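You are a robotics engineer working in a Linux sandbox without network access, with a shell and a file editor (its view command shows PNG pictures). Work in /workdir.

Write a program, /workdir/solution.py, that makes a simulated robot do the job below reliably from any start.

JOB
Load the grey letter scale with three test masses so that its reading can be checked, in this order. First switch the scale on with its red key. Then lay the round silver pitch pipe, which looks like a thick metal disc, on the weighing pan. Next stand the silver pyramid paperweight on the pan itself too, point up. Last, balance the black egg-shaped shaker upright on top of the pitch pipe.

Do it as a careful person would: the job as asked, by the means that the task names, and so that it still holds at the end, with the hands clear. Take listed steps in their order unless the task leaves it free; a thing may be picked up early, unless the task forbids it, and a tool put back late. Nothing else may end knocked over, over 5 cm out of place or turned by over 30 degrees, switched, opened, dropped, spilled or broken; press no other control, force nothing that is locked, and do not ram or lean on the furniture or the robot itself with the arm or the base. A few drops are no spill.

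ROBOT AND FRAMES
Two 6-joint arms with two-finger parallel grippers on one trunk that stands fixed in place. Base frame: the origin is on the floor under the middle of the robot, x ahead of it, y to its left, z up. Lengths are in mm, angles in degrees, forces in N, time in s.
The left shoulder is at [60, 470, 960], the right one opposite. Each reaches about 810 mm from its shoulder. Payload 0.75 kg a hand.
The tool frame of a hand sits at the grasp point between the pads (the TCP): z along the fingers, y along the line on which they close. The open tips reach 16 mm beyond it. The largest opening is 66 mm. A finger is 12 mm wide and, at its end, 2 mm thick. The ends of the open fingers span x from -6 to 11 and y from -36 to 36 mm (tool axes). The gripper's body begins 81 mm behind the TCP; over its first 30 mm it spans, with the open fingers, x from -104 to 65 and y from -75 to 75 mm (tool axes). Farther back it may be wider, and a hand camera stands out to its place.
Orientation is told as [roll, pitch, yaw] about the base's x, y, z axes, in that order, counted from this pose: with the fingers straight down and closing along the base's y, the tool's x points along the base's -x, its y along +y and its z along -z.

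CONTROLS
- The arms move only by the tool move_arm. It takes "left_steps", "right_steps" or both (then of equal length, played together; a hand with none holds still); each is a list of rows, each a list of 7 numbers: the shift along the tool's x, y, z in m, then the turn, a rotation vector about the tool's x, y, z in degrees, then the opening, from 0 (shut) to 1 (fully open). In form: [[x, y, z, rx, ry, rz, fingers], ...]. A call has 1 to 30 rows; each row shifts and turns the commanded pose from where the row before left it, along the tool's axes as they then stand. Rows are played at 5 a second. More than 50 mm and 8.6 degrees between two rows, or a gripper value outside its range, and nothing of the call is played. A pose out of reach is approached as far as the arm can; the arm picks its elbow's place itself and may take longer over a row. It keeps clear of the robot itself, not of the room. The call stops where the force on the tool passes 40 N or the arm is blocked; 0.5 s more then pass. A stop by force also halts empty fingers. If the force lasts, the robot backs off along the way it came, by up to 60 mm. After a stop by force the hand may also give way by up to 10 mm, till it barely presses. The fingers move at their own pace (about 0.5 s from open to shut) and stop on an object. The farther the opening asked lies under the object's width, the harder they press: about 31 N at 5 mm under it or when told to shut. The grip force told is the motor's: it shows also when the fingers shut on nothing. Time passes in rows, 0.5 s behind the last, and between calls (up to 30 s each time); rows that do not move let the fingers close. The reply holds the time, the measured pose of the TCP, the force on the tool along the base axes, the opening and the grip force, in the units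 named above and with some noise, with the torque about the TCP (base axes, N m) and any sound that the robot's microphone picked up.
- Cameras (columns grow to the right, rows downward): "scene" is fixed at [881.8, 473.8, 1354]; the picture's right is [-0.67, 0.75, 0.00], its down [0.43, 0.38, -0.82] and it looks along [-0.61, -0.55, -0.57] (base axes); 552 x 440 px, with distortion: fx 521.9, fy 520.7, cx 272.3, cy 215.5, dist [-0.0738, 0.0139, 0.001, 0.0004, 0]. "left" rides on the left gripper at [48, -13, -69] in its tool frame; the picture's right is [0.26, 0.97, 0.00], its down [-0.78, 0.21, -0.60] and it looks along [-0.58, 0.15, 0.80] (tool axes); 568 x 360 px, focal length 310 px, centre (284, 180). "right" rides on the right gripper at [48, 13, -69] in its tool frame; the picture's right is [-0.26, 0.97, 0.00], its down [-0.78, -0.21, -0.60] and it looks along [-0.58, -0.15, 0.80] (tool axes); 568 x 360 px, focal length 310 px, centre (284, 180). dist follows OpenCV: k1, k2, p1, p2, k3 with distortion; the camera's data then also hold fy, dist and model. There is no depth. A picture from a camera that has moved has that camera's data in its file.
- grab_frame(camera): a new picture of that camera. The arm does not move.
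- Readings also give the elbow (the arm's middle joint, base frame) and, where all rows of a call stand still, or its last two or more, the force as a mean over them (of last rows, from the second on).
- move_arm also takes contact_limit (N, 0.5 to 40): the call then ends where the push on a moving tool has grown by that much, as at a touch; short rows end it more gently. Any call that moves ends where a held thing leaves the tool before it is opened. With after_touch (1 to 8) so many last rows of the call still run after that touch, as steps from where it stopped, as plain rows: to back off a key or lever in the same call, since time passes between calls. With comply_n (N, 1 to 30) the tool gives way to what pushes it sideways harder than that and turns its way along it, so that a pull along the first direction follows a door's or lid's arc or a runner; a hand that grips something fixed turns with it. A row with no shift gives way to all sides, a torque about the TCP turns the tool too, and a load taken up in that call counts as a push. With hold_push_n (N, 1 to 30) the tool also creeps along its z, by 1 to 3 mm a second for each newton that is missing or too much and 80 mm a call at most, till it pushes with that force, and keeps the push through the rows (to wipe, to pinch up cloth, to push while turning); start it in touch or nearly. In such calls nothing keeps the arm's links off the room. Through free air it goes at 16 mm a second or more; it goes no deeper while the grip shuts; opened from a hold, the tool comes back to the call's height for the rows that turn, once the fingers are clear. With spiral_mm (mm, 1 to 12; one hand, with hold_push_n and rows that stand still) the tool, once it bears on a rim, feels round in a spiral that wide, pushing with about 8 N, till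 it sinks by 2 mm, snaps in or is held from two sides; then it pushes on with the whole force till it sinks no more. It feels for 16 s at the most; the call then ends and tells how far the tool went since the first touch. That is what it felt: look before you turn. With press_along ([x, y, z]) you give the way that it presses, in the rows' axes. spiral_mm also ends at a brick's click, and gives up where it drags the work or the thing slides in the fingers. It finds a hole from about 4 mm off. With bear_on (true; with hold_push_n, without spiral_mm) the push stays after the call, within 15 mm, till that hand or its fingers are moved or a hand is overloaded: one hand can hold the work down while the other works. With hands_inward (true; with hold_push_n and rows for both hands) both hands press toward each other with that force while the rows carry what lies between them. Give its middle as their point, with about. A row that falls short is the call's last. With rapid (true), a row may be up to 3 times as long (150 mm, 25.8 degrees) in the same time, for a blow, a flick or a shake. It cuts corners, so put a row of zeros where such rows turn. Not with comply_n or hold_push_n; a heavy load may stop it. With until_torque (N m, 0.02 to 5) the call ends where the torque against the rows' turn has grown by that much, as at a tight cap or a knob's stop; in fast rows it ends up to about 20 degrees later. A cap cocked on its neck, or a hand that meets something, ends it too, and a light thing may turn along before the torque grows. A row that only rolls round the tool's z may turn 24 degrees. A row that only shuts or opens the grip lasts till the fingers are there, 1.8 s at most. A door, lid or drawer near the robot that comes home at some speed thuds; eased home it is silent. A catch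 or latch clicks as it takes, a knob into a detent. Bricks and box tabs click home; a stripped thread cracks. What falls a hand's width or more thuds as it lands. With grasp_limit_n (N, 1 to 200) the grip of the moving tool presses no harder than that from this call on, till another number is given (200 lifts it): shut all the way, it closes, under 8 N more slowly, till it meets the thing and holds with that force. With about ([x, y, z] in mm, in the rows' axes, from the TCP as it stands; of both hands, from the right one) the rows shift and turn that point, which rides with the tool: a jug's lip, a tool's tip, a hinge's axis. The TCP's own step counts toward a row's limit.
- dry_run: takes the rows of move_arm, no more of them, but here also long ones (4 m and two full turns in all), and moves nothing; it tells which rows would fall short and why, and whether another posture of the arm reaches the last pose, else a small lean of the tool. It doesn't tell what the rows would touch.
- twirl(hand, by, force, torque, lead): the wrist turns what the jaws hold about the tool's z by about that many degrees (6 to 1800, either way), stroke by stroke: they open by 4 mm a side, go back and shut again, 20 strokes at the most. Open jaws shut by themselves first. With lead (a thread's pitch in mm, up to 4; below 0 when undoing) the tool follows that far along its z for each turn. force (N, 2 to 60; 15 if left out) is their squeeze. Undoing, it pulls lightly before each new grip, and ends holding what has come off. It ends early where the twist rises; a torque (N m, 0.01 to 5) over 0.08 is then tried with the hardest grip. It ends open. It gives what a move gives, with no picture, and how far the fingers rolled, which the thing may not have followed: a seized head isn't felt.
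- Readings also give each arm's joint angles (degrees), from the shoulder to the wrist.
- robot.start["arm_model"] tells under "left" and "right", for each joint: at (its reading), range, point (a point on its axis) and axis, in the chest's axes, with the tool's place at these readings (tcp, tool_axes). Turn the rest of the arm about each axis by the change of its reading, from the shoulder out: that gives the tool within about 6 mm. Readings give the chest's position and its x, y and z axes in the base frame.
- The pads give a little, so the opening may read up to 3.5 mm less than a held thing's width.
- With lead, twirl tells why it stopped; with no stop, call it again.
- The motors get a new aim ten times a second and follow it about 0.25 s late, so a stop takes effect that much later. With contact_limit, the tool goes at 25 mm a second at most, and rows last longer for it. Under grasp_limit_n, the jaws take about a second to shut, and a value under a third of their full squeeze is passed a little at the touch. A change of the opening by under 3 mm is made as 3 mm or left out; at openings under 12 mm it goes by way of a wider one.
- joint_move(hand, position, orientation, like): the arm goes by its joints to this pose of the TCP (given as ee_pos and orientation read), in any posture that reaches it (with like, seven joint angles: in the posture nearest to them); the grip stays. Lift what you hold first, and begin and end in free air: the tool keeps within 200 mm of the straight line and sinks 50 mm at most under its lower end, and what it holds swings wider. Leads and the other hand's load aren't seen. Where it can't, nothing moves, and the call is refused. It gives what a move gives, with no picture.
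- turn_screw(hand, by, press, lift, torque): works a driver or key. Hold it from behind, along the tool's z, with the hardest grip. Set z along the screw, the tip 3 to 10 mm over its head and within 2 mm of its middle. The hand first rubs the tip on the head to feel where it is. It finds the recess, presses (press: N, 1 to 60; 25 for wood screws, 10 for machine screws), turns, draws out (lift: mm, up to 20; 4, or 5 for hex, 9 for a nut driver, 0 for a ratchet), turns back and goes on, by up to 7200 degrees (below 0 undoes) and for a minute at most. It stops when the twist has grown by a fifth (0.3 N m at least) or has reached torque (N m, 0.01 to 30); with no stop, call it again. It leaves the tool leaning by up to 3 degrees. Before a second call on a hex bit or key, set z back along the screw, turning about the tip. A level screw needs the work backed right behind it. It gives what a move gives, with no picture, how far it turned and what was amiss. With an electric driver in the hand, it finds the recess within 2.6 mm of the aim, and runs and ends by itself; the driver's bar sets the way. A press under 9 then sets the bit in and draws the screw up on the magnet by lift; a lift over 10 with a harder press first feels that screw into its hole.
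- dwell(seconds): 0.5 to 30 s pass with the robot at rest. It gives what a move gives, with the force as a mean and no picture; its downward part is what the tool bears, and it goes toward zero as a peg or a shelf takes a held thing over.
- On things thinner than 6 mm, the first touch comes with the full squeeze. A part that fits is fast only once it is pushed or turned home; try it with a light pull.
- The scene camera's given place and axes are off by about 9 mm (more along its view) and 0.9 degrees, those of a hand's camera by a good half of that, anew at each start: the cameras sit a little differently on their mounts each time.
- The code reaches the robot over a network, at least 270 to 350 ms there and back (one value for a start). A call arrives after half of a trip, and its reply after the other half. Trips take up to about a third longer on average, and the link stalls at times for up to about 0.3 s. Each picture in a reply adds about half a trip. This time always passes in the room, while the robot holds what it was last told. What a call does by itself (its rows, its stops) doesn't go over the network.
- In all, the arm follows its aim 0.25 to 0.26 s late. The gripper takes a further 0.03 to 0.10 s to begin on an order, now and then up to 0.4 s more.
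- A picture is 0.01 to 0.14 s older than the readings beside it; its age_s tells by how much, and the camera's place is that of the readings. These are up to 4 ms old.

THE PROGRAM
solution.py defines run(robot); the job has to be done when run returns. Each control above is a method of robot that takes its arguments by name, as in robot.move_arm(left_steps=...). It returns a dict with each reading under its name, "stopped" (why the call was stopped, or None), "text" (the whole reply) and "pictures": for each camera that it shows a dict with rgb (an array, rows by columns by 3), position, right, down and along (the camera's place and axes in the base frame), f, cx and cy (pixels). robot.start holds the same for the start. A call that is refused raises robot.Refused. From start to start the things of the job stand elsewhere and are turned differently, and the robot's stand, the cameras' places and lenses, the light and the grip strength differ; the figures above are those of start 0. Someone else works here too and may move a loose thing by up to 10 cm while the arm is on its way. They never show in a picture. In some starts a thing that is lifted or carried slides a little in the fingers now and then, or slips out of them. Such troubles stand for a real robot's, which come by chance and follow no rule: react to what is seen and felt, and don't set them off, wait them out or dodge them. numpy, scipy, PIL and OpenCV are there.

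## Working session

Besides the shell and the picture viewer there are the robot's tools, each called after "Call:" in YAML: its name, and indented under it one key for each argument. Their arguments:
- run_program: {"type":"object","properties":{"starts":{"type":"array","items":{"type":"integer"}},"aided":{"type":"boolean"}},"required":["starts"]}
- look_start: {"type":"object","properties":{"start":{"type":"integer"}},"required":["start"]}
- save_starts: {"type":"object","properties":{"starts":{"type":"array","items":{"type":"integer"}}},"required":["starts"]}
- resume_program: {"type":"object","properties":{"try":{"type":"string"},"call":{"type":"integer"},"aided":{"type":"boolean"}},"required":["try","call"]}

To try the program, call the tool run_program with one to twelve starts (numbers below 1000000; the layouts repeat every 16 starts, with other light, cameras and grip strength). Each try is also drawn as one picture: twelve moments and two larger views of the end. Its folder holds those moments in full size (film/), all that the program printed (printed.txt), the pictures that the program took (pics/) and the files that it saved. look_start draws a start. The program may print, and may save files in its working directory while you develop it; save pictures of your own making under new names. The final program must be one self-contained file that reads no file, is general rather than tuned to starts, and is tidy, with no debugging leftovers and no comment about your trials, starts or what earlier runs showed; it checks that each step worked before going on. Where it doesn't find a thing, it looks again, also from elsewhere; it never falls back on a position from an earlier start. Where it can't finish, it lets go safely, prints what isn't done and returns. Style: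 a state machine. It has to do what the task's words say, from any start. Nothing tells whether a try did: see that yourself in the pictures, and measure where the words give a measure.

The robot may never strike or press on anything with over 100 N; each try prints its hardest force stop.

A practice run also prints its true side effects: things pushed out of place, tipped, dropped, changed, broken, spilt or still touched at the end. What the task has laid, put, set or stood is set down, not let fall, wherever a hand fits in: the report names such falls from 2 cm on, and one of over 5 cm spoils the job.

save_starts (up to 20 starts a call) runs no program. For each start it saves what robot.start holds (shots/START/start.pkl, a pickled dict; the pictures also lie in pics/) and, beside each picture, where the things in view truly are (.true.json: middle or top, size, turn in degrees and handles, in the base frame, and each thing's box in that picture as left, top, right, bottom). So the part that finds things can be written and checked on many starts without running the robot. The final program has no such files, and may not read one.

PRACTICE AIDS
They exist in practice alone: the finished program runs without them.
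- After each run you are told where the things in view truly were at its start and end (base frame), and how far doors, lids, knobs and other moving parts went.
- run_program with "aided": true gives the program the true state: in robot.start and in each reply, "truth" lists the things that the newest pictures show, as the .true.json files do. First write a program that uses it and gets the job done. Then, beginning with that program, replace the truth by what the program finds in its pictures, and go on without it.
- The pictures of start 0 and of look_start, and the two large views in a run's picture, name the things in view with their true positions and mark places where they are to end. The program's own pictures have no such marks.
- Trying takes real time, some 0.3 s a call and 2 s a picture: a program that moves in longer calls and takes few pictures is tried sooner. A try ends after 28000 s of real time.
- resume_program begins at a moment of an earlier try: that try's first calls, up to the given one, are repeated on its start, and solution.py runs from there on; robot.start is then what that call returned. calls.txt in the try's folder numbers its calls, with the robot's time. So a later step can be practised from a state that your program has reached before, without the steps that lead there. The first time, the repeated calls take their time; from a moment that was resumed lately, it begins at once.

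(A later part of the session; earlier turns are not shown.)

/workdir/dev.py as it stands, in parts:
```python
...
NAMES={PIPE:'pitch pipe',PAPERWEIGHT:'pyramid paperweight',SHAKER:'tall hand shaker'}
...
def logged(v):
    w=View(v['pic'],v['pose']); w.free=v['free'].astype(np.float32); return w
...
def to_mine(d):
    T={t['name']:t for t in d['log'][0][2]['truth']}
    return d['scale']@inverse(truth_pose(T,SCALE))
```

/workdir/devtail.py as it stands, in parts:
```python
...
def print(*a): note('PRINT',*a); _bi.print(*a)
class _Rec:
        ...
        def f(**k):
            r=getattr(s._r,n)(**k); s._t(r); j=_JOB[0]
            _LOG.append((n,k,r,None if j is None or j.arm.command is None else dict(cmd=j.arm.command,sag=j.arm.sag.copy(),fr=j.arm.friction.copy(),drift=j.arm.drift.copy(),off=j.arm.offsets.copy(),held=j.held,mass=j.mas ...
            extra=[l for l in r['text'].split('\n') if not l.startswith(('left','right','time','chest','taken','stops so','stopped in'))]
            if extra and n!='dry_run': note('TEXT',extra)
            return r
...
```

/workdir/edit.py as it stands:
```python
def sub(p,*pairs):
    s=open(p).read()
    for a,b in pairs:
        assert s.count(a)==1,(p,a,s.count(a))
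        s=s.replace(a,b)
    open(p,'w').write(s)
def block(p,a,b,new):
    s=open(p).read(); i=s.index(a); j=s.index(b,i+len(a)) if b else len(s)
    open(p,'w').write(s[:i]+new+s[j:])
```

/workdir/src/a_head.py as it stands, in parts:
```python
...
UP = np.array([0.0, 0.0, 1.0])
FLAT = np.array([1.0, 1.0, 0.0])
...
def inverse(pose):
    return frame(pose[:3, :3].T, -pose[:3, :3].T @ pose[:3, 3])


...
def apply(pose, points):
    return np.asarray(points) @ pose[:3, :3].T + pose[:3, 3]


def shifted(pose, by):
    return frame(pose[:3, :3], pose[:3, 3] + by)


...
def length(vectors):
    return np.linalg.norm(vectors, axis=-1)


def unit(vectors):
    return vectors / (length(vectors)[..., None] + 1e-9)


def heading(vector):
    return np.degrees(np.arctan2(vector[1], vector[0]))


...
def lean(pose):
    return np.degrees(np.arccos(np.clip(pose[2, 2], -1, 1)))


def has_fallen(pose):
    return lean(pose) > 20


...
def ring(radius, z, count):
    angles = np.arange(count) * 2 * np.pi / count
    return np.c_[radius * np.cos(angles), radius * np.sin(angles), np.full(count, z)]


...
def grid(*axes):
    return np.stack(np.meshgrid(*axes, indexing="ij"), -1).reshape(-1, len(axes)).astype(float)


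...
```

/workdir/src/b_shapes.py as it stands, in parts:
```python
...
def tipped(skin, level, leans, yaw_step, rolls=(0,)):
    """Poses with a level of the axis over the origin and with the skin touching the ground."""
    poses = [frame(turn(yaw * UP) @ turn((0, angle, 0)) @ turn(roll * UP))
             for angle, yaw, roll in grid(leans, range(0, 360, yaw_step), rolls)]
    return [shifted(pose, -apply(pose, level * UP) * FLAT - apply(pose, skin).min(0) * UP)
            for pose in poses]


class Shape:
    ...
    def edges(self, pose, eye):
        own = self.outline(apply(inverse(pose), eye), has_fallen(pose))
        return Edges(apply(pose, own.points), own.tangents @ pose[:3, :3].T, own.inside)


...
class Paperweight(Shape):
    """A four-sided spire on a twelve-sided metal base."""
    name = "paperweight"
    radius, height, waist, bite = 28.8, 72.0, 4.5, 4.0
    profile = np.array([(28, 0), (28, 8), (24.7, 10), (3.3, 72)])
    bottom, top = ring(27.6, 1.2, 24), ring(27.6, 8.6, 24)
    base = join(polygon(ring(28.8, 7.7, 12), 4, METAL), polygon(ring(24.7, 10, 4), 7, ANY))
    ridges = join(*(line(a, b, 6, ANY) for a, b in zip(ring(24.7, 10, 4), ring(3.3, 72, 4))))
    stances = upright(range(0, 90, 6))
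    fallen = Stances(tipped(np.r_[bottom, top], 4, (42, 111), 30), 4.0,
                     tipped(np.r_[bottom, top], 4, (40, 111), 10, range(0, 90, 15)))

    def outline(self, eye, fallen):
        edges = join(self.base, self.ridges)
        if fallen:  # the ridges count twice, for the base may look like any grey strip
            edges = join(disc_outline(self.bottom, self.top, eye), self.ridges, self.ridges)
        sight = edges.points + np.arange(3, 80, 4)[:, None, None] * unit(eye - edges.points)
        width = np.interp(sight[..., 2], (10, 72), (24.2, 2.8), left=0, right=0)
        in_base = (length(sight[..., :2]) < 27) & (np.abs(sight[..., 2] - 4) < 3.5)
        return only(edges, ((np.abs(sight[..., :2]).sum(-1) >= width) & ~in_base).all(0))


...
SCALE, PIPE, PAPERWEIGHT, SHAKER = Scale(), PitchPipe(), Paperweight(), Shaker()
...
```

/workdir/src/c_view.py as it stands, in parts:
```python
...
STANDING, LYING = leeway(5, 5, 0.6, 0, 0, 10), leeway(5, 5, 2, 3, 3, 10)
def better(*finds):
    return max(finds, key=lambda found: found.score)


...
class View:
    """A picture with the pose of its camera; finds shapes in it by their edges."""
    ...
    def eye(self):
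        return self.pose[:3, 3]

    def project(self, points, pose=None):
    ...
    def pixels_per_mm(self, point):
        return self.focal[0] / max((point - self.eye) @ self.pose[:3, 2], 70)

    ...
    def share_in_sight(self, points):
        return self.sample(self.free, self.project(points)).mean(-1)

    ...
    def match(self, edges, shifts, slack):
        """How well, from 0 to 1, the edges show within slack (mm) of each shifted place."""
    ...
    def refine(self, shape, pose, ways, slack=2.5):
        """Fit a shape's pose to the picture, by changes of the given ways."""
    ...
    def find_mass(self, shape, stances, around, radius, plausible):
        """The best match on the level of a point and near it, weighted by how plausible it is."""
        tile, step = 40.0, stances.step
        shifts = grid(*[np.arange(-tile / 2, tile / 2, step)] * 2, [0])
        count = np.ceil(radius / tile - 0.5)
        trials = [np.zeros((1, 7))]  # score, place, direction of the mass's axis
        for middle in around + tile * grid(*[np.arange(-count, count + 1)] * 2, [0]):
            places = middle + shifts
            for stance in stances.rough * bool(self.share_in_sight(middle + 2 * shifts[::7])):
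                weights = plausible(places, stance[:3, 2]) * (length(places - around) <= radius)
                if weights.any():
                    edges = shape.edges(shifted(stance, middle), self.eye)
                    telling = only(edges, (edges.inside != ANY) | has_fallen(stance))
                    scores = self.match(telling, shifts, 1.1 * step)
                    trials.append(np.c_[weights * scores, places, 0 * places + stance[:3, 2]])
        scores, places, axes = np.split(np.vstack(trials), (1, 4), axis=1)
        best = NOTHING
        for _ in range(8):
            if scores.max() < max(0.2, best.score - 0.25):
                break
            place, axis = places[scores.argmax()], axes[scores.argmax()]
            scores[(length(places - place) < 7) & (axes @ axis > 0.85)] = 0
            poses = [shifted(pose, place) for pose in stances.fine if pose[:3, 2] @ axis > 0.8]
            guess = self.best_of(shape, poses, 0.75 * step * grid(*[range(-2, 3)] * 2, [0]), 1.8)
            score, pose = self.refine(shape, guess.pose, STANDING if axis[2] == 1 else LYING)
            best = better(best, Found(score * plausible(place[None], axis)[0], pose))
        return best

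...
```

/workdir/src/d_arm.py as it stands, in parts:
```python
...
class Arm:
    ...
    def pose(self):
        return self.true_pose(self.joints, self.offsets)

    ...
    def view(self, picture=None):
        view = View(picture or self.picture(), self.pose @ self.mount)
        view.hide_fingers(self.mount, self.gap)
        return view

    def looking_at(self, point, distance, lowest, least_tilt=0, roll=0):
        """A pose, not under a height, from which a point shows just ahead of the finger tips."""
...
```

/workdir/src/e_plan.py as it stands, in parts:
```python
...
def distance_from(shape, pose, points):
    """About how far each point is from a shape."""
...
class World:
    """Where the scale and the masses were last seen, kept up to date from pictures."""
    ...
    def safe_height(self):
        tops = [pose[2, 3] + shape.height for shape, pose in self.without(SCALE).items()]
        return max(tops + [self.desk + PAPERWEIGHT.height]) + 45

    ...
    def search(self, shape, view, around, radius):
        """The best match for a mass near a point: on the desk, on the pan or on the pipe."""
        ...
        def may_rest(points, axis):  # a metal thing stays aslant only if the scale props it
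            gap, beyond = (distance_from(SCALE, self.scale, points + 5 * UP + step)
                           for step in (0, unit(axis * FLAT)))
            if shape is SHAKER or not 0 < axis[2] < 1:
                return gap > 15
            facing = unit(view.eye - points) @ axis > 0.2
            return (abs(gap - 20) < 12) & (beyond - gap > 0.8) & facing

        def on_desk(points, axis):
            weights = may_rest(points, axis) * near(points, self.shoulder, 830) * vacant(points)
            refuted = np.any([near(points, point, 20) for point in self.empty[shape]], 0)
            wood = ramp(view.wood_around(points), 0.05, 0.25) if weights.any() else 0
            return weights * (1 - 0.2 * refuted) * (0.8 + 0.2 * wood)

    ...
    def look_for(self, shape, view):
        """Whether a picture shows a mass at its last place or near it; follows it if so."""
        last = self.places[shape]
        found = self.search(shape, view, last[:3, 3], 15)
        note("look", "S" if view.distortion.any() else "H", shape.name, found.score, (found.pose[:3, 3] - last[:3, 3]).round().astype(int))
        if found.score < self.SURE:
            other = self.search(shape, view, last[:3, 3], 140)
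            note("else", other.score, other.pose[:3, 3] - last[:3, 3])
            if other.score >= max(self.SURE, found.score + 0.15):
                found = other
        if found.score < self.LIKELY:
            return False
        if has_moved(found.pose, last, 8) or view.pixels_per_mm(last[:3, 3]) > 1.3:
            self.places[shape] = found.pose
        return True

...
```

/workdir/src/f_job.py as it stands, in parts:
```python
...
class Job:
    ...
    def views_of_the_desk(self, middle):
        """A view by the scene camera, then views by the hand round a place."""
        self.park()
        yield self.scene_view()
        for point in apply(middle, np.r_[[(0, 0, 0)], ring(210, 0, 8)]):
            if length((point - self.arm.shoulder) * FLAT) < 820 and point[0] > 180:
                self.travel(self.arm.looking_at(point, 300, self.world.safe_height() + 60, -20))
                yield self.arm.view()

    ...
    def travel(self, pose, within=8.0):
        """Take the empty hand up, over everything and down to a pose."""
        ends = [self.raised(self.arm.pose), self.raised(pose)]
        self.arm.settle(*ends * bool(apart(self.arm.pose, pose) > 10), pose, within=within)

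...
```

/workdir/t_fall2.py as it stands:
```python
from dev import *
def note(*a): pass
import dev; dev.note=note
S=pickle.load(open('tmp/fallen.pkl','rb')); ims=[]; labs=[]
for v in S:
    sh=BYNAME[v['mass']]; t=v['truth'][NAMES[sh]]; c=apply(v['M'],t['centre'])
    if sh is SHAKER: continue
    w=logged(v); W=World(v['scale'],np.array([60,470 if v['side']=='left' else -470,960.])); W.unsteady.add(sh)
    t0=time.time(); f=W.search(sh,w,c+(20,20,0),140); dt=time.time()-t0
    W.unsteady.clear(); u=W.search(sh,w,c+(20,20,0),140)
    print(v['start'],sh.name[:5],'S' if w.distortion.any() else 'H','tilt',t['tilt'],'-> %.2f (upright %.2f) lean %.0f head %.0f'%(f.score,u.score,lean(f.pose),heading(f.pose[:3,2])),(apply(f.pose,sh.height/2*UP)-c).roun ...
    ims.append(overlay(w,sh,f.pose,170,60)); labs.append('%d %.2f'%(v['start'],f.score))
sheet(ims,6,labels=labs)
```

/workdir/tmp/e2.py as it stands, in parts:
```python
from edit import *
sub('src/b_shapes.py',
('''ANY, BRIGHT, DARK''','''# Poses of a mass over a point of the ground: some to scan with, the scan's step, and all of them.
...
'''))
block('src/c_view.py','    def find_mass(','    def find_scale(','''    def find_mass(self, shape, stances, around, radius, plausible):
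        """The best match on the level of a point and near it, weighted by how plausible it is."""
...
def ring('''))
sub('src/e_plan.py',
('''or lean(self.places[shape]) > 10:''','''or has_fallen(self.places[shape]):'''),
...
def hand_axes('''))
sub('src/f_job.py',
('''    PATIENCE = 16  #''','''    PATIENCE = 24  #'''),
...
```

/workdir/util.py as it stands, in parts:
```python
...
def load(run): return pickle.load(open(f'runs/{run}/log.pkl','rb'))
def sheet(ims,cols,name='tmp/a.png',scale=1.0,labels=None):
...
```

```bash
cd /workdir; for s in 4 9; do echo "== $s"; awk '/DROPPED/{n++} n>='$([ $s = 4 ] && echo 1 || echo 2) runs/023_start$s/notes.txt | grep -v -E 'sunk|STATE (recover|choose)|TEXT' | head -48 | cut -c1-90 | tr '\n' ';' | sed 's/  */ /g'; echo; done; cat > tmp/k.py <<'EOF'
from dev import *
ims=[];labs=[]
for s,sh in ((4,PIPE),(9,PAPERWEIGHT)):
    d=load(f'023_start{s}'); M=to_mine(d); n=0
    for v in d['views']:
        t=v['truth'][NAMES[sh]]
        if t['tilt']>20 and n<12:
            c=apply(M,t['centre']); w=logged(v); n+=1
            k=170/2/(60*w.pixels_per_mm(c)); u=w.project(c)
            A=np.array([[k,0,85-k*u[0]],[0,k,85-k*u[1]]]); im=cv2.warpAffine(w.image,A,(170,170),flags=cv2.INTER_CUBIC)
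            ims.append((255*(np.clip(im,0,255)/255)**.7)); labs.append('%d %d'%(v['call'],t['tilt']))
    print(s,t,apply(inverse(d['scale']),c))
sheet(ims,6,scale=1,labels=labs)
EOF
python3 - < tmp/k.py
```

```text
== 4
[33] DROPPED pitch pipe 22.54;[33] PRINT Setback: injected;[33] BIG SLIDE 0.00 15.94;[37] fallen 0.34 0.46 56.88;[37] look H pitch pipe 0.46 [ -9 -34 25];[37] fallen 0.43 0.40 54.94;[37] else 0.43 [-27.3 -20.5 0.1];[37] PRINT Setback: the pitch pipe is not to be seen where it was;[38] STATE seek;[40] fallen 0.50 0.46 47.30;[40] seek 0.50 [ 448.3 -542.8 793.2];[42] fallen 0.43 0.56 66.42;[42] seek 0.56 [ 390.8 -418.7 819.7];[44] fallen 0.46 0.46 70.71;[44] seek 0.46 [ 413. -285.3 826.3];[46] fallen 0.39 0.53 51.64;[46] seek 0.53 [ 364.6 -315.2 816.4];[48] fallen 0.58 0.49 72.40;[48] seek 0.58 [ 557.2 -611.4 793.2];[50] fallen 0.53 0.47 64.27;[50] seek 0.53 [ 547.6 -601.5 793.2];[52] fallen 0.40 0.52 53.01;[52] seek 0.52 [ 581.9 -386.2 816.5];[54] fallen 0.46 0.43 55.46;[54] seek 0.46 [ 686.6 -224.3 793.1];[56] fallen 0.39 0.52 58.62;[56] seek 0.52 [ 575.4 -298.9 817.5];[58] fallen 0.41 0.48 69.69;[58] seek 0.41 [ 262.3 -210.6 793. ];[60] fallen 0.11 0.44 71.19;[60] look H pitch pipe 0.44 [35 2 2];[60] fallen 0.35 0.39 43.04;[60] else 0.35 [-50.9 128.4 -26.4];[60] PRINT Setback: the pitch pipe is not to be seen where it was;[61] STATE seek;[63] fallen 0.50 0.44 49.49;[63] seek 0.50 [ 446.5 -570.2 793.2];[65] fallen 0.39 0.47 57.04;[65] seek 0.47 [ 573.1 -285.8 816. ];[67] fallen 0.60 0.49 38.61;[67] seek 0.60 [ 400.4 -277.7 826. ];[69] fallen 0.40 0.53 31.81;[69] seek 0.53 [ 370. -313.7 810.8];[71] fallen 0.53 0.46 70.60;[71] seek 0.53 [ 553.5 -604.4 793.2];[73] fallen 0.59 0.48 64.45;[73] seek 0.59 [ 564.8 -603.9 793.6];[75] fallen 0.38 0.50 69.27;
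== 9
[109] DROPPED paperweight 3.19;[109] PRINT Setback: injected;[109] BIG SLIDE 0.00 73.04;[113] fallen 0.16 0.76 111.78;[113] look H paperweight 0.76 [30 34 31];[114] STATE approach;[114] grasp paperweight [109 49 -45 -12];[116] look S pitch pipe 0.88 [1 0 1];[117] look H shaker 0.95 [1 0 1];[117] fallen 0.27 0.82 108.66;[117] look H paperweight 0.82 [2 0 0];[117] grasp paperweight [107 49 -39 -12];[117] STATE take;[119] fallen 0.30 0.82 108.27;[119] look H paperweight 0.82 [3 0 3];[119] off 1.64;[121] fallen 0.34 0.83 113.07;[121] look H paperweight 0.83 [-1 0 -7];[121] off -2.75;[123] fallen 0.30 0.46 111.39;[123] look H paperweight 0.46 [-4 45 0];[123] fallen 0.34 0.46 111.39;[123] else 0.46 [-3.8 45.4 -0.5];[123] PRINT Setback: the paperweight is not to be seen where it was;[125] STATE seek;[127] fallen 0.57 0.61 112.01;[127] seek 0.57 [337.3 -58.5 796.6];[129] fallen 0.40 0.51 112.11;[129] seek 0.51 [397.5 331.6 825.8];[131] fallen 0.40 0.47 116.35;[131] seek 0.40 [393.9 79.2 829.4];[133] fallen 0.53 0.63 114.19;[133] seek 0.63 [655.2 -91.3 826.5];[135] fallen 0.37 0.51 113.68;[135] seek 0.51 [612.8 -47.9 827.5];[137] fallen 0.43 0.50 110.95;[137] seek 0.50 [636.3 398. 824.3];[139] fallen 0.39 0.57 113.28;[139] seek 0.57 [706.7 69. 824.4];[141] fallen 0.44 0.66 112.04;[141] seek 0.66 [303.4 262.7 825.1];[143] fallen 0.40 0.60 112.63;[143] seek 0.60 [529.6 225.9 827.2];[145] fallen 0.40 0.61 108.01;[145] seek 0.61 [ 396.1 -125.2 826. ];[147] fallen 0.34 0.57 114.61;[147] look H paperweight 0.57 [22 39 2];[147] fallen 0.38 0.58 112.28;
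4 {'name': 'pitch pipe', 'centre': [349.0, -269.0, 824.0], 'size': [60.0, 60.0, 16.0], 'yaw': -54.0, 'tilt': 90, 'foot_top_z': [782.0, 865.0]} [126.7  -67.46  -3.  ]
9 {'name': 'pyramid paperweight', 'centre': [557.0, 265.0, 816.0], 'size': [56.0, 56.0, 72.0], 'yaw': -61.0, 'tilt': 112, 'foot_top_z': [766.0, 867.0]} [-167.56  -49.22  -17.  ]
```

View /workdir/tmp/a.png

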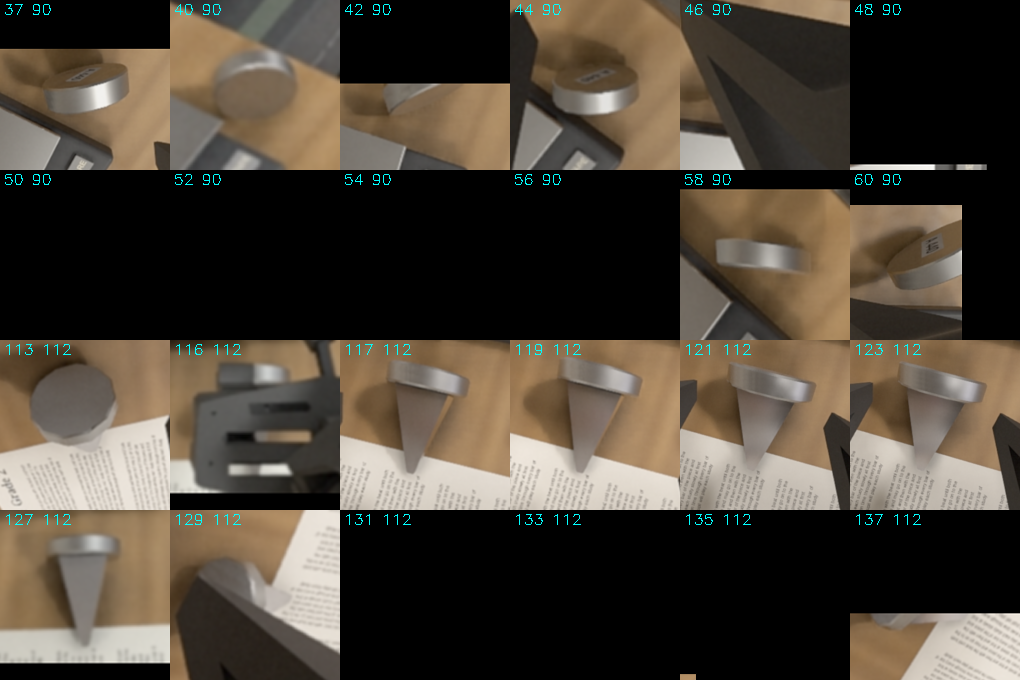

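```bash
cd /workdir && cat > tmp/k.py <<'EOF'
from edit import *
sub('src/b_shapes.py',('tipped(np.r_[bottom, top], 4, (42, 111), 30), 4.0','tipped(np.r_[bottom, top], 4, (42, 111), 12), 4.0'),
  ('tipped(np.r_[bottom, top], 4, (40, 111), 10, range(0, 90, 15))','tipped(np.r_[bottom, top], 4, (40, 111), 6, range(0, 90, 15))'))
sub('src/c_view.py',('(axes @ axis > 0.85)] = 0','(axes @ axis > 0.9)] = 0'))
sub('src/e_plan.py',('''        found = self.search(shape, view, last[:3, 3], 15)
''','''        found = self.search(shape, view, last[:3, 3], 15)
        if has_fallen(last) and found.score < self.SURE:
            found = better(found, view.refine(shape, last, LYING, 5))
'''))
sub('src/f_job.py',('''        for point in apply(middle, np.r_[[(0, 0, 0)], ring(210, 0, 8)]):
            if length((point - self.arm.shoulder) * FLAT) < 820 and point[0] > 180:
                self.travel(self.arm.looking_at(point, 300, self.world.safe_height() + 60, -20))
''','''        for point in apply(middle, np.r_[[(0, 0, 0)], ring(200, 0, 8)]):
            outward = (point - self.arm.shoulder) * FLAT
            if length(outward) < 860:
                point -= 60 * unit(outward)  # the camera sees far more beyond it than short of it
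                self.travel(self.arm.looking_at(point, 300, self.world.safe_height() + 60, -20))
'''))
EOF
python3 - < tmp/k.py; cat > t_fall3.py <<'EOF'
from dev import *
import dev; dev.note=lambda *a:None
sh=PAPERWEIGHT
for run,c0 in (('023_start9',None),('021_start39',np.array([578,-365,816.]))):
    d=load(run); M=to_mine(d) if c0 is None else np.eye(4); n=0
    for v in d['views']:
        if v['call']<112 or v['call']>150: continue
        c=apply(M,v['truth'][NAMES[sh]]['centre']) if c0 is None else c0
        w=logged(v); W=World(d['scale'],np.array([60,470 if d['side']=='left' else -470,960.])); W.unsteady.add(sh); W.places[PIPE]=v['places']['pitch pipe']
        vis=w.share_in_sight(c+ring(35,0,12))
        if vis<.3: continue
        t0=time.time(); f=W.search(sh,w,apply(W.scale,(0,-60,0)),400); dt=time.time()-t0
        print(run,v['call'],'S' if w.distortion.any() else 'H','vis %.1f -> %.2f lean %.0f head %.0f'%(vis,f.score,lean(f.pose),heading(f.pose[:3,2])),(apply(f.pose,sh.height/2*UP)-c).round(),'%.1fs'%dt,flush=True)
EOF
(OMP_NUM_THREADS=1 python3 t_fall2.py | grep paper > tmp/o2.txt) & OMP_NUM_THREADS=1 timeout 560 python3 t_fall3.py; wait; cat tmp/o2.txt
```

```text
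023_start9 113 H vis 1.0 -> 0.73 lean 112 head 48 [ 2. -1.  2.] 10.8s
023_start9 117 H vis 1.0 -> 0.61 lean 113 head -178 [-103.   93.   -2.] 7.7s
023_start9 119 H vis 1.0 -> 0.83 lean 109 head 49 [4. 1. 7.] 7.4s
023_start9 121 H vis 1.0 -> 0.81 lean 112 head 49 [ 4.  0. -3.] 5.0s
023_start9 123 H vis 1.0 -> 0.80 lean 112 head 49 [ 4.  0. -2.] 5.2s
023_start9 127 S vis 1.0 -> 0.57 lean 0 head 0 [-211. -309.   20.] 29.6s
023_start9 129 H vis 0.4 -> 0.54 lean 110 head -137 [-285. -277.    1.] 15.6s
023_start9 137 H vis 0.3 -> 0.57 lean 44 head -6 [ -35. -288.   27.] 10.9s
023_start9 139 H vis 1.0 -> 0.68 lean 114 head 47 [ 3. -2.  1.] 12.0s
023_start9 141 H vis 1.0 -> 0.67 lean 113 head 48 [2. 0. 4.] 14.3s
023_start9 143 H vis 0.6 -> 0.75 lean 113 head 50 [2. 0. 1.] 16.3s
023_start9 145 H vis 0.4 -> 0.68 lean 113 head -10 [ 14. -24.  -1.] 15.3s
023_start9 147 H vis 0.3 -> 0.52 lean 0 head 0 [-83. -77.  53.] 10.0s
023_start9 149 S vis 1.0 -> 0.86 lean 115 head 49 [-1. -4.  0.] 28.1s
021_start39 112 H vis 1.0 -> 0.80 lean 112 head -30 [ -3. -10.   1.] 11.3s
021_start39 116 S vis 1.0 -> 0.92 lean 114 head -31 [ -4. -10.  -3.] 32.9s
021_start39 118 H vis 0.8 -> 0.84 lean 111 head -32 [ -3. -11.   1.] 13.4s
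021_start39 120 H vis 1.0 -> 0.83 lean 111 head -30 [ -3. -11.   1.] 11.5s
021_start39 122 H vis 0.4 -> 0.76 lean 110 head -8 [-135.  -36.   -1.] 10.3s
021_start39 124 H vis 1.0 -> 0.78 lean 112 head -30 [ -3. -10.   2.] 10.8s
021_start39 126 H vis 0.8 -> 0.89 lean 113 head -43 [ -4. -17.  -5.] 12.4s
021_start39 142 S vis 1.0 -> 0.92 lean 114 head -32 [ -4. -10.  -3.] 32.3s
021_start39 146 S vis 1.0 -> 0.93 lean 114 head -32 [ -4. -10.  -3.] 33.7s
021_start39 148 H vis 0.8 -> 0.78 lean 113 head -28 [ -1. -10.  -1.] 13.5s
021_start39 150 H vis 1.0 -> 0.85 lean 112 head -30 [ -2. -11.   1.] 12.0s
0 paper S tilt 0 -> 0.87 (upright 0.87) lean 0 head 0 [-4. -4.  1.] 0.4s
0 paper H tilt 0 -> 0.83 (upright 0.83) lean 0 head 0 [ 2. -1.  0.] 0.3s
0 paper H tilt 0 -> 0.76 (upright 0.76) lean 0 head 0 [-4.  1.  2.] 4.8s
1 paper S tilt 112 -> 0.85 (upright 0.44) lean 113 head 23 [ 1. -0. -2.] 6.7s
1 paper H tilt 112 -> 0.67 (upright 0.43) lean 113 head 24 [-0.  2. -1.] 6.7s
1 paper H tilt 112 -> 0.62 (upright 0.44) lean 110 head 41 [  25. -111.   -0.] 6.1s
4 paper S tilt 111 -> 0.51 (upright 0.35) lean 108 head 109 [-62. 119.   2.] 6.6s
4 paper H tilt 111 -> 0.62 (upright 0.46) lean 111 head -24 [135.  14.  -4.] 6.0s
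4 paper H tilt 111 -> 0.66 (upright 0.44) lean 112 head 24 [ 1. -0. -0.] 6.3s
7 paper S tilt 112 -> 0.91 (upright 0.48) lean 111 head -7 [-1.  1.  0.] 7.6s
7 paper H tilt 112 -> 0.64 (upright 0.37) lean 112 head -68 [ 5. 97. -1.] 6.3s
7 paper H tilt 112 -> 0.62 (upright 0.38) lean 113 head 8 [ 4.  9. -2.] 5.6s
8 paper S tilt 38 -> 0.71 (upright 0.71) lean 0 head 0 [-12. -19.  -9.] 6.5s
8 paper H tilt 38 -> 0.87 (upright 0.49) lean 37 head 48 [-0.  3.  1.] 5.8s
8 paper H tilt 38 -> 0.84 (upright 0.46) lean 46 head 40 [ 1. -0. -2.] 5.6s
11 paper S tilt 111 -> 0.90 (upright 0.45) lean 111 head -2 [ 1. -1. -1.] 6.9s
11 paper H tilt 111 -> 0.65 (upright 0.34) lean 112 head -67 [ 2. 64. -1.] 6.3s
11 paper H tilt 111 -> 0.69 (upright 0.39) lean 111 head -4 [-0. -2.  3.] 5.7s
```

```bash
cd /workdir && cat > tmp/k.py <<'EOF'
from dev import *
import dev; dev.note=lambda *a:None
sh=PAPERWEIGHT; d=load('023_start9'); M=to_mine(d)
P=[v for v in d['views'] if v['call']==117][0]['places']['paperweight']
for v in d['views']:
    if v['call'] not in (117,127,149): continue
    w=logged(v); f=w.refine(sh,P,LYING,5); base=apply(f.pose,4*UP); desk=d['scale'][2,3]-33
    print(v['call'],'refined %.2f'%f.score,base.round(),base[2]-desk)
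    mid=np.r_[base[:2],desk]; shifts=grid(*[np.arange(-8,9,2.)]*2,[0]); out=[]
    for st in sh.fallen.rough:
        e=sh.edges(shifted(st,mid),w.eye); s=w.match(e,shifts,4.4); out.append((s.max().round(2),round(lean(st)),round(heading(st[:3,2])),shifts[s.argmax()][:2].tolist(),np.sort(s)[-4].round(2)))
    print(sorted(out,reverse=True)[:4])
    _r=View.refine
    def r(self,shape,pose,ways,slack=2.5):
        g=_r(self,shape,pose,ways,slack)
        if has_fallen(pose): print('   cand',(apply(pose,4*UP)-base).round()[:2],round(lean(pose)),round(heading(pose[:3,2])),'rough~%.2f final %.2f'%(self.match(shape.edges(pose,self.eye),np.zeros((1,3)),4.4)[0],g.score))
        return g
    View.refine=r
    W=World(d['scale'],np.array([60,470,960.])); W.unsteady.add(sh); W.places[PIPE]=v['places']['pitch pipe']; W.search(sh,w,apply(W.scale,(0,-60,0)),400); View.refine=_r
EOF
OMP_NUM_THREADS=1 python3 - < tmp/k.py
```

```text
117 refined 0.78 [532. 231. 832.] 35.227507082216334
[(np.float64(0.83), 111, 60, [0.0, -6.0], np.float64(0.79)), (np.float64(0.81), 111, 48, [-2.0, -2.0], np.float64(0.79)), (np.float64(0.81), 42, -132, [-2.0, -6.0], np.float64(0.79)), (np.float64(0.81), 42, -144, [-2.0, -8.0], np.float64(0.76))]
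   cand [-56. 111.] 111 180 rough~0.82 final 0.61
   cand [-64. 117.] 111 -90 rough~0.89 final 0.49
   cand [-156.   83.] 111 24 rough~0.87 final 0.43
   cand [-108.   81.] 111 -36 rough~0.87 final 0.37
   cand [17.  9.] 111 -42 rough~0.74 final 0.39
   cand [-158.   74.] 111 36 rough~0.81 final 0.53
   cand [-109.   81.] 111 -36 rough~0.86 final 0.37
   cand [-135.   78.] 111 24 rough~0.88 final 0.35
127 refined 0.84 [530. 228. 829.] 32.47276241082443
[(np.float64(0.83), 111, 48, [4.0, -4.0], np.float64(0.81)), (np.float64(0.81), 111, 36, [-2.0, -4.0], np.float64(0.8)), (np.float64(0.76), 111, 60, [-4.0, -4.0], np.float64(0.73)), (np.float64(0.74), 111, 24, [0.0, 0.0], np.float64(0.7))]
   cand [-97.  84.] 111 -138 rough~0.82 final 0.48
   cand [-143. -319.] 111 132 rough~0.84 final 0.55
   cand [-208. -259.] 111 -30 rough~0.81 final 0.61
   cand [-148. -312.] 111 -138 rough~0.83 final 0.58
   cand [-99.  85.] 111 -138 rough~0.84 final 0.50
   cand [112.  15.] 111 180 rough~0.81 final 0.51
   cand [-98.  84.] 111 -144 rough~0.84 final 0.47
   cand [-161. -297.] 111 -108 rough~0.82 final 0.52
149 refined 0.85 [530. 228. 829.] 32.809275178130406
[(np.float64(0.82), 111, 48, [4.0, -4.0], np.float64(0.81)), (np.float64(0.81), 111, 36, [-4.0, -4.0], np.float64(0.79)), (np.float64(0.73), 111, 60, [8.0, -8.0], np.float64(0.71)), (np.float64(0.72), 111, 24, [0.0, 0.0], np.float64(0.69))]
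   cand [-99.  81.] 111 -144 rough~0.85 final 0.53
   cand [-210. -257.] 111 -30 rough~0.83 final 0.69
   cand [-97.  82.] 111 -144 rough~0.83 final 0.53
   cand [-208. -259.] 111 -30 rough~0.84 final 0.62
   cand [112.  14.] 111 180 rough~0.80 final 0.49
   cand [-98.  81.] 111 -144 rough~0.83 final 0.51
   cand [-2. -5.] 111 48 rough~0.94 final 0.86
   cand [-105.   83.] 111 -168 rough~0.84 final 0.52
```

```bash
cd /workdir && cat > tmp/k.py <<'EOF'
from edit import *
block('src/e_plan.py','        def may_rest(','        def on_desk(','''        def may_rest(points, axis):  # metal things tip only over the scale's edge
            gap = distance_from(SCALE, self.scale, points + 5 * UP)
            if shape is SHAKER or axis[2] == 1:
                return gap > 15
            if axis[2] < 0:
                return (gap > 10) & (gap < 100)
            beyond = distance_from(SCALE, self.scale, points + 5 * UP + unit(axis * FLAT))
            propped = (abs(gap - 20) < 12) & (beyond - gap > 0.8)
            return propped & (unit(view.eye - points) @ axis > 0.2)

''')
EOF
python3 - < tmp/k.py; (OMP_NUM_THREADS=1 python3 t_fall2.py | grep paper > tmp/o2.txt) & OMP_NUM_THREADS=1 timeout 560 python3 t_fall3.py; wait; cat tmp/o2.txt | tail -15
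```

```text
023_start9 113 H vis 1.0 -> 0.73 lean 112 head 48 [ 2. -1.  2.] 6.1s
023_start9 117 H vis 1.0 -> 0.52 lean 120 head 32 [-154.   73.   -4.] 5.1s
023_start9 119 H vis 1.0 -> 0.83 lean 109 head 49 [4. 1. 7.] 4.6s
023_start9 121 H vis 1.0 -> 0.81 lean 112 head 49 [ 4.  0. -3.] 4.0s
023_start9 123 H vis 1.0 -> 0.80 lean 112 head 49 [ 4.  0. -2.] 4.0s
023_start9 127 S vis 1.0 -> 0.84 lean 112 head 49 [ 0. -1.  2.] 12.9s
023_start9 129 H vis 0.4 -> 0.52 lean 112 head -50 [-129.   55.   -0.] 9.7s
023_start9 137 H vis 0.3 -> 0.57 lean 44 head -6 [ -35. -288.   27.] 5.5s
023_start9 139 H vis 1.0 -> 0.68 lean 114 head 47 [ 3. -2.  1.] 5.3s
023_start9 141 H vis 1.0 -> 0.67 lean 113 head 48 [2. 0. 4.] 7.2s
023_start9 143 H vis 0.6 -> 0.75 lean 113 head 50 [2. 0. 1.] 8.7s
023_start9 145 H vis 0.4 -> 0.68 lean 113 head -10 [ 14. -24.  -1.] 8.5s
023_start9 147 H vis 0.3 -> 0.52 lean 0 head 0 [-83. -77.  53.] 5.9s
023_start9 149 S vis 1.0 -> 0.86 lean 115 head 49 [-1. -4.  0.] 12.6s
021_start39 112 H vis 1.0 -> 0.80 lean 112 head -30 [ -3. -10.   1.] 5.7s
021_start39 116 S vis 1.0 -> 0.92 lean 114 head -31 [ -4. -10.  -3.] 14.3s
021_start39 118 H vis 0.8 -> 0.84 lean 111 head -32 [ -3. -11.   1.] 9.0s
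021_start39 120 H vis 1.0 -> 0.83 lean 111 head -30 [ -3. -11.   1.] 7.6s
021_start39 122 H vis 0.4 -> 0.76 lean 110 head -8 [-132.  -36.   -1.] 5.3s
021_start39 124 H vis 1.0 -> 0.78 lean 112 head -30 [ -3. -10.   2.] 5.6s
021_start39 126 H vis 0.8 -> 0.89 lean 113 head -43 [ -4. -17.  -5.] 6.7s
021_start39 142 S vis 1.0 -> 0.92 lean 114 head -32 [ -4. -10.  -3.] 15.2s
021_start39 146 S vis 1.0 -> 0.93 lean 114 head -32 [ -4. -10.  -3.] 15.3s
021_start39 148 H vis 0.8 -> 0.78 lean 113 head -28 [ -1. -10.  -1.] 9.7s
021_start39 150 H vis 1.0 -> 0.85 lean 112 head -30 [ -3. -11.   1.] 8.0s
1 paper S tilt 112 -> 0.85 (upright 0.44) lean 113 head 23 [ 1. -0. -2.] 4.0s
1 paper H tilt 112 -> 0.69 (upright 0.43) lean 113 head 23 [-0.  2. -1.] 3.4s
1 paper H tilt 112 -> 0.62 (upright 0.44) lean 110 head 41 [  25. -111.   -0.] 3.2s
4 paper S tilt 111 -> 0.51 (upright 0.35) lean 108 head 109 [-62. 119.   2.] 4.1s
4 paper H tilt 111 -> 0.60 (upright 0.46) lean 108 head -180 [-98. 148.   1.] 3.9s
4 paper H tilt 111 -> 0.66 (upright 0.44) lean 112 head 24 [ 1. -0. -0.] 3.6s
7 paper S tilt 112 -> 0.91 (upright 0.48) lean 111 head -7 [-1.  1.  0.] 4.1s
7 paper H tilt 112 -> 0.65 (upright 0.37) lean 112 head -68 [ 4. 95. -1.] 3.5s
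7 paper H tilt 112 -> 0.62 (upright 0.38) lean 113 head 8 [ 4.  9. -2.] 3.2s
8 paper S tilt 38 -> 0.71 (upright 0.71) lean 0 head 0 [-12. -19.  -9.] 5.0s
8 paper H tilt 38 -> 0.87 (upright 0.49) lean 37 head 48 [-0.  3.  1.] 4.3s
8 paper H tilt 38 -> 0.84 (upright 0.46) lean 46 head 40 [ 1. -0. -2.] 4.0s
11 paper S tilt 111 -> 0.90 (upright 0.45) lean 111 head -2 [ 1. -1. -1.] 4.2s
11 paper H tilt 111 -> 0.65 (upright 0.34) lean 112 head -67 [ 2. 64. -1.] 3.7s
11 paper H tilt 111 -> 0.69 (upright 0.39) lean 111 head -4 [-0. -2.  3.] 3.3s
```

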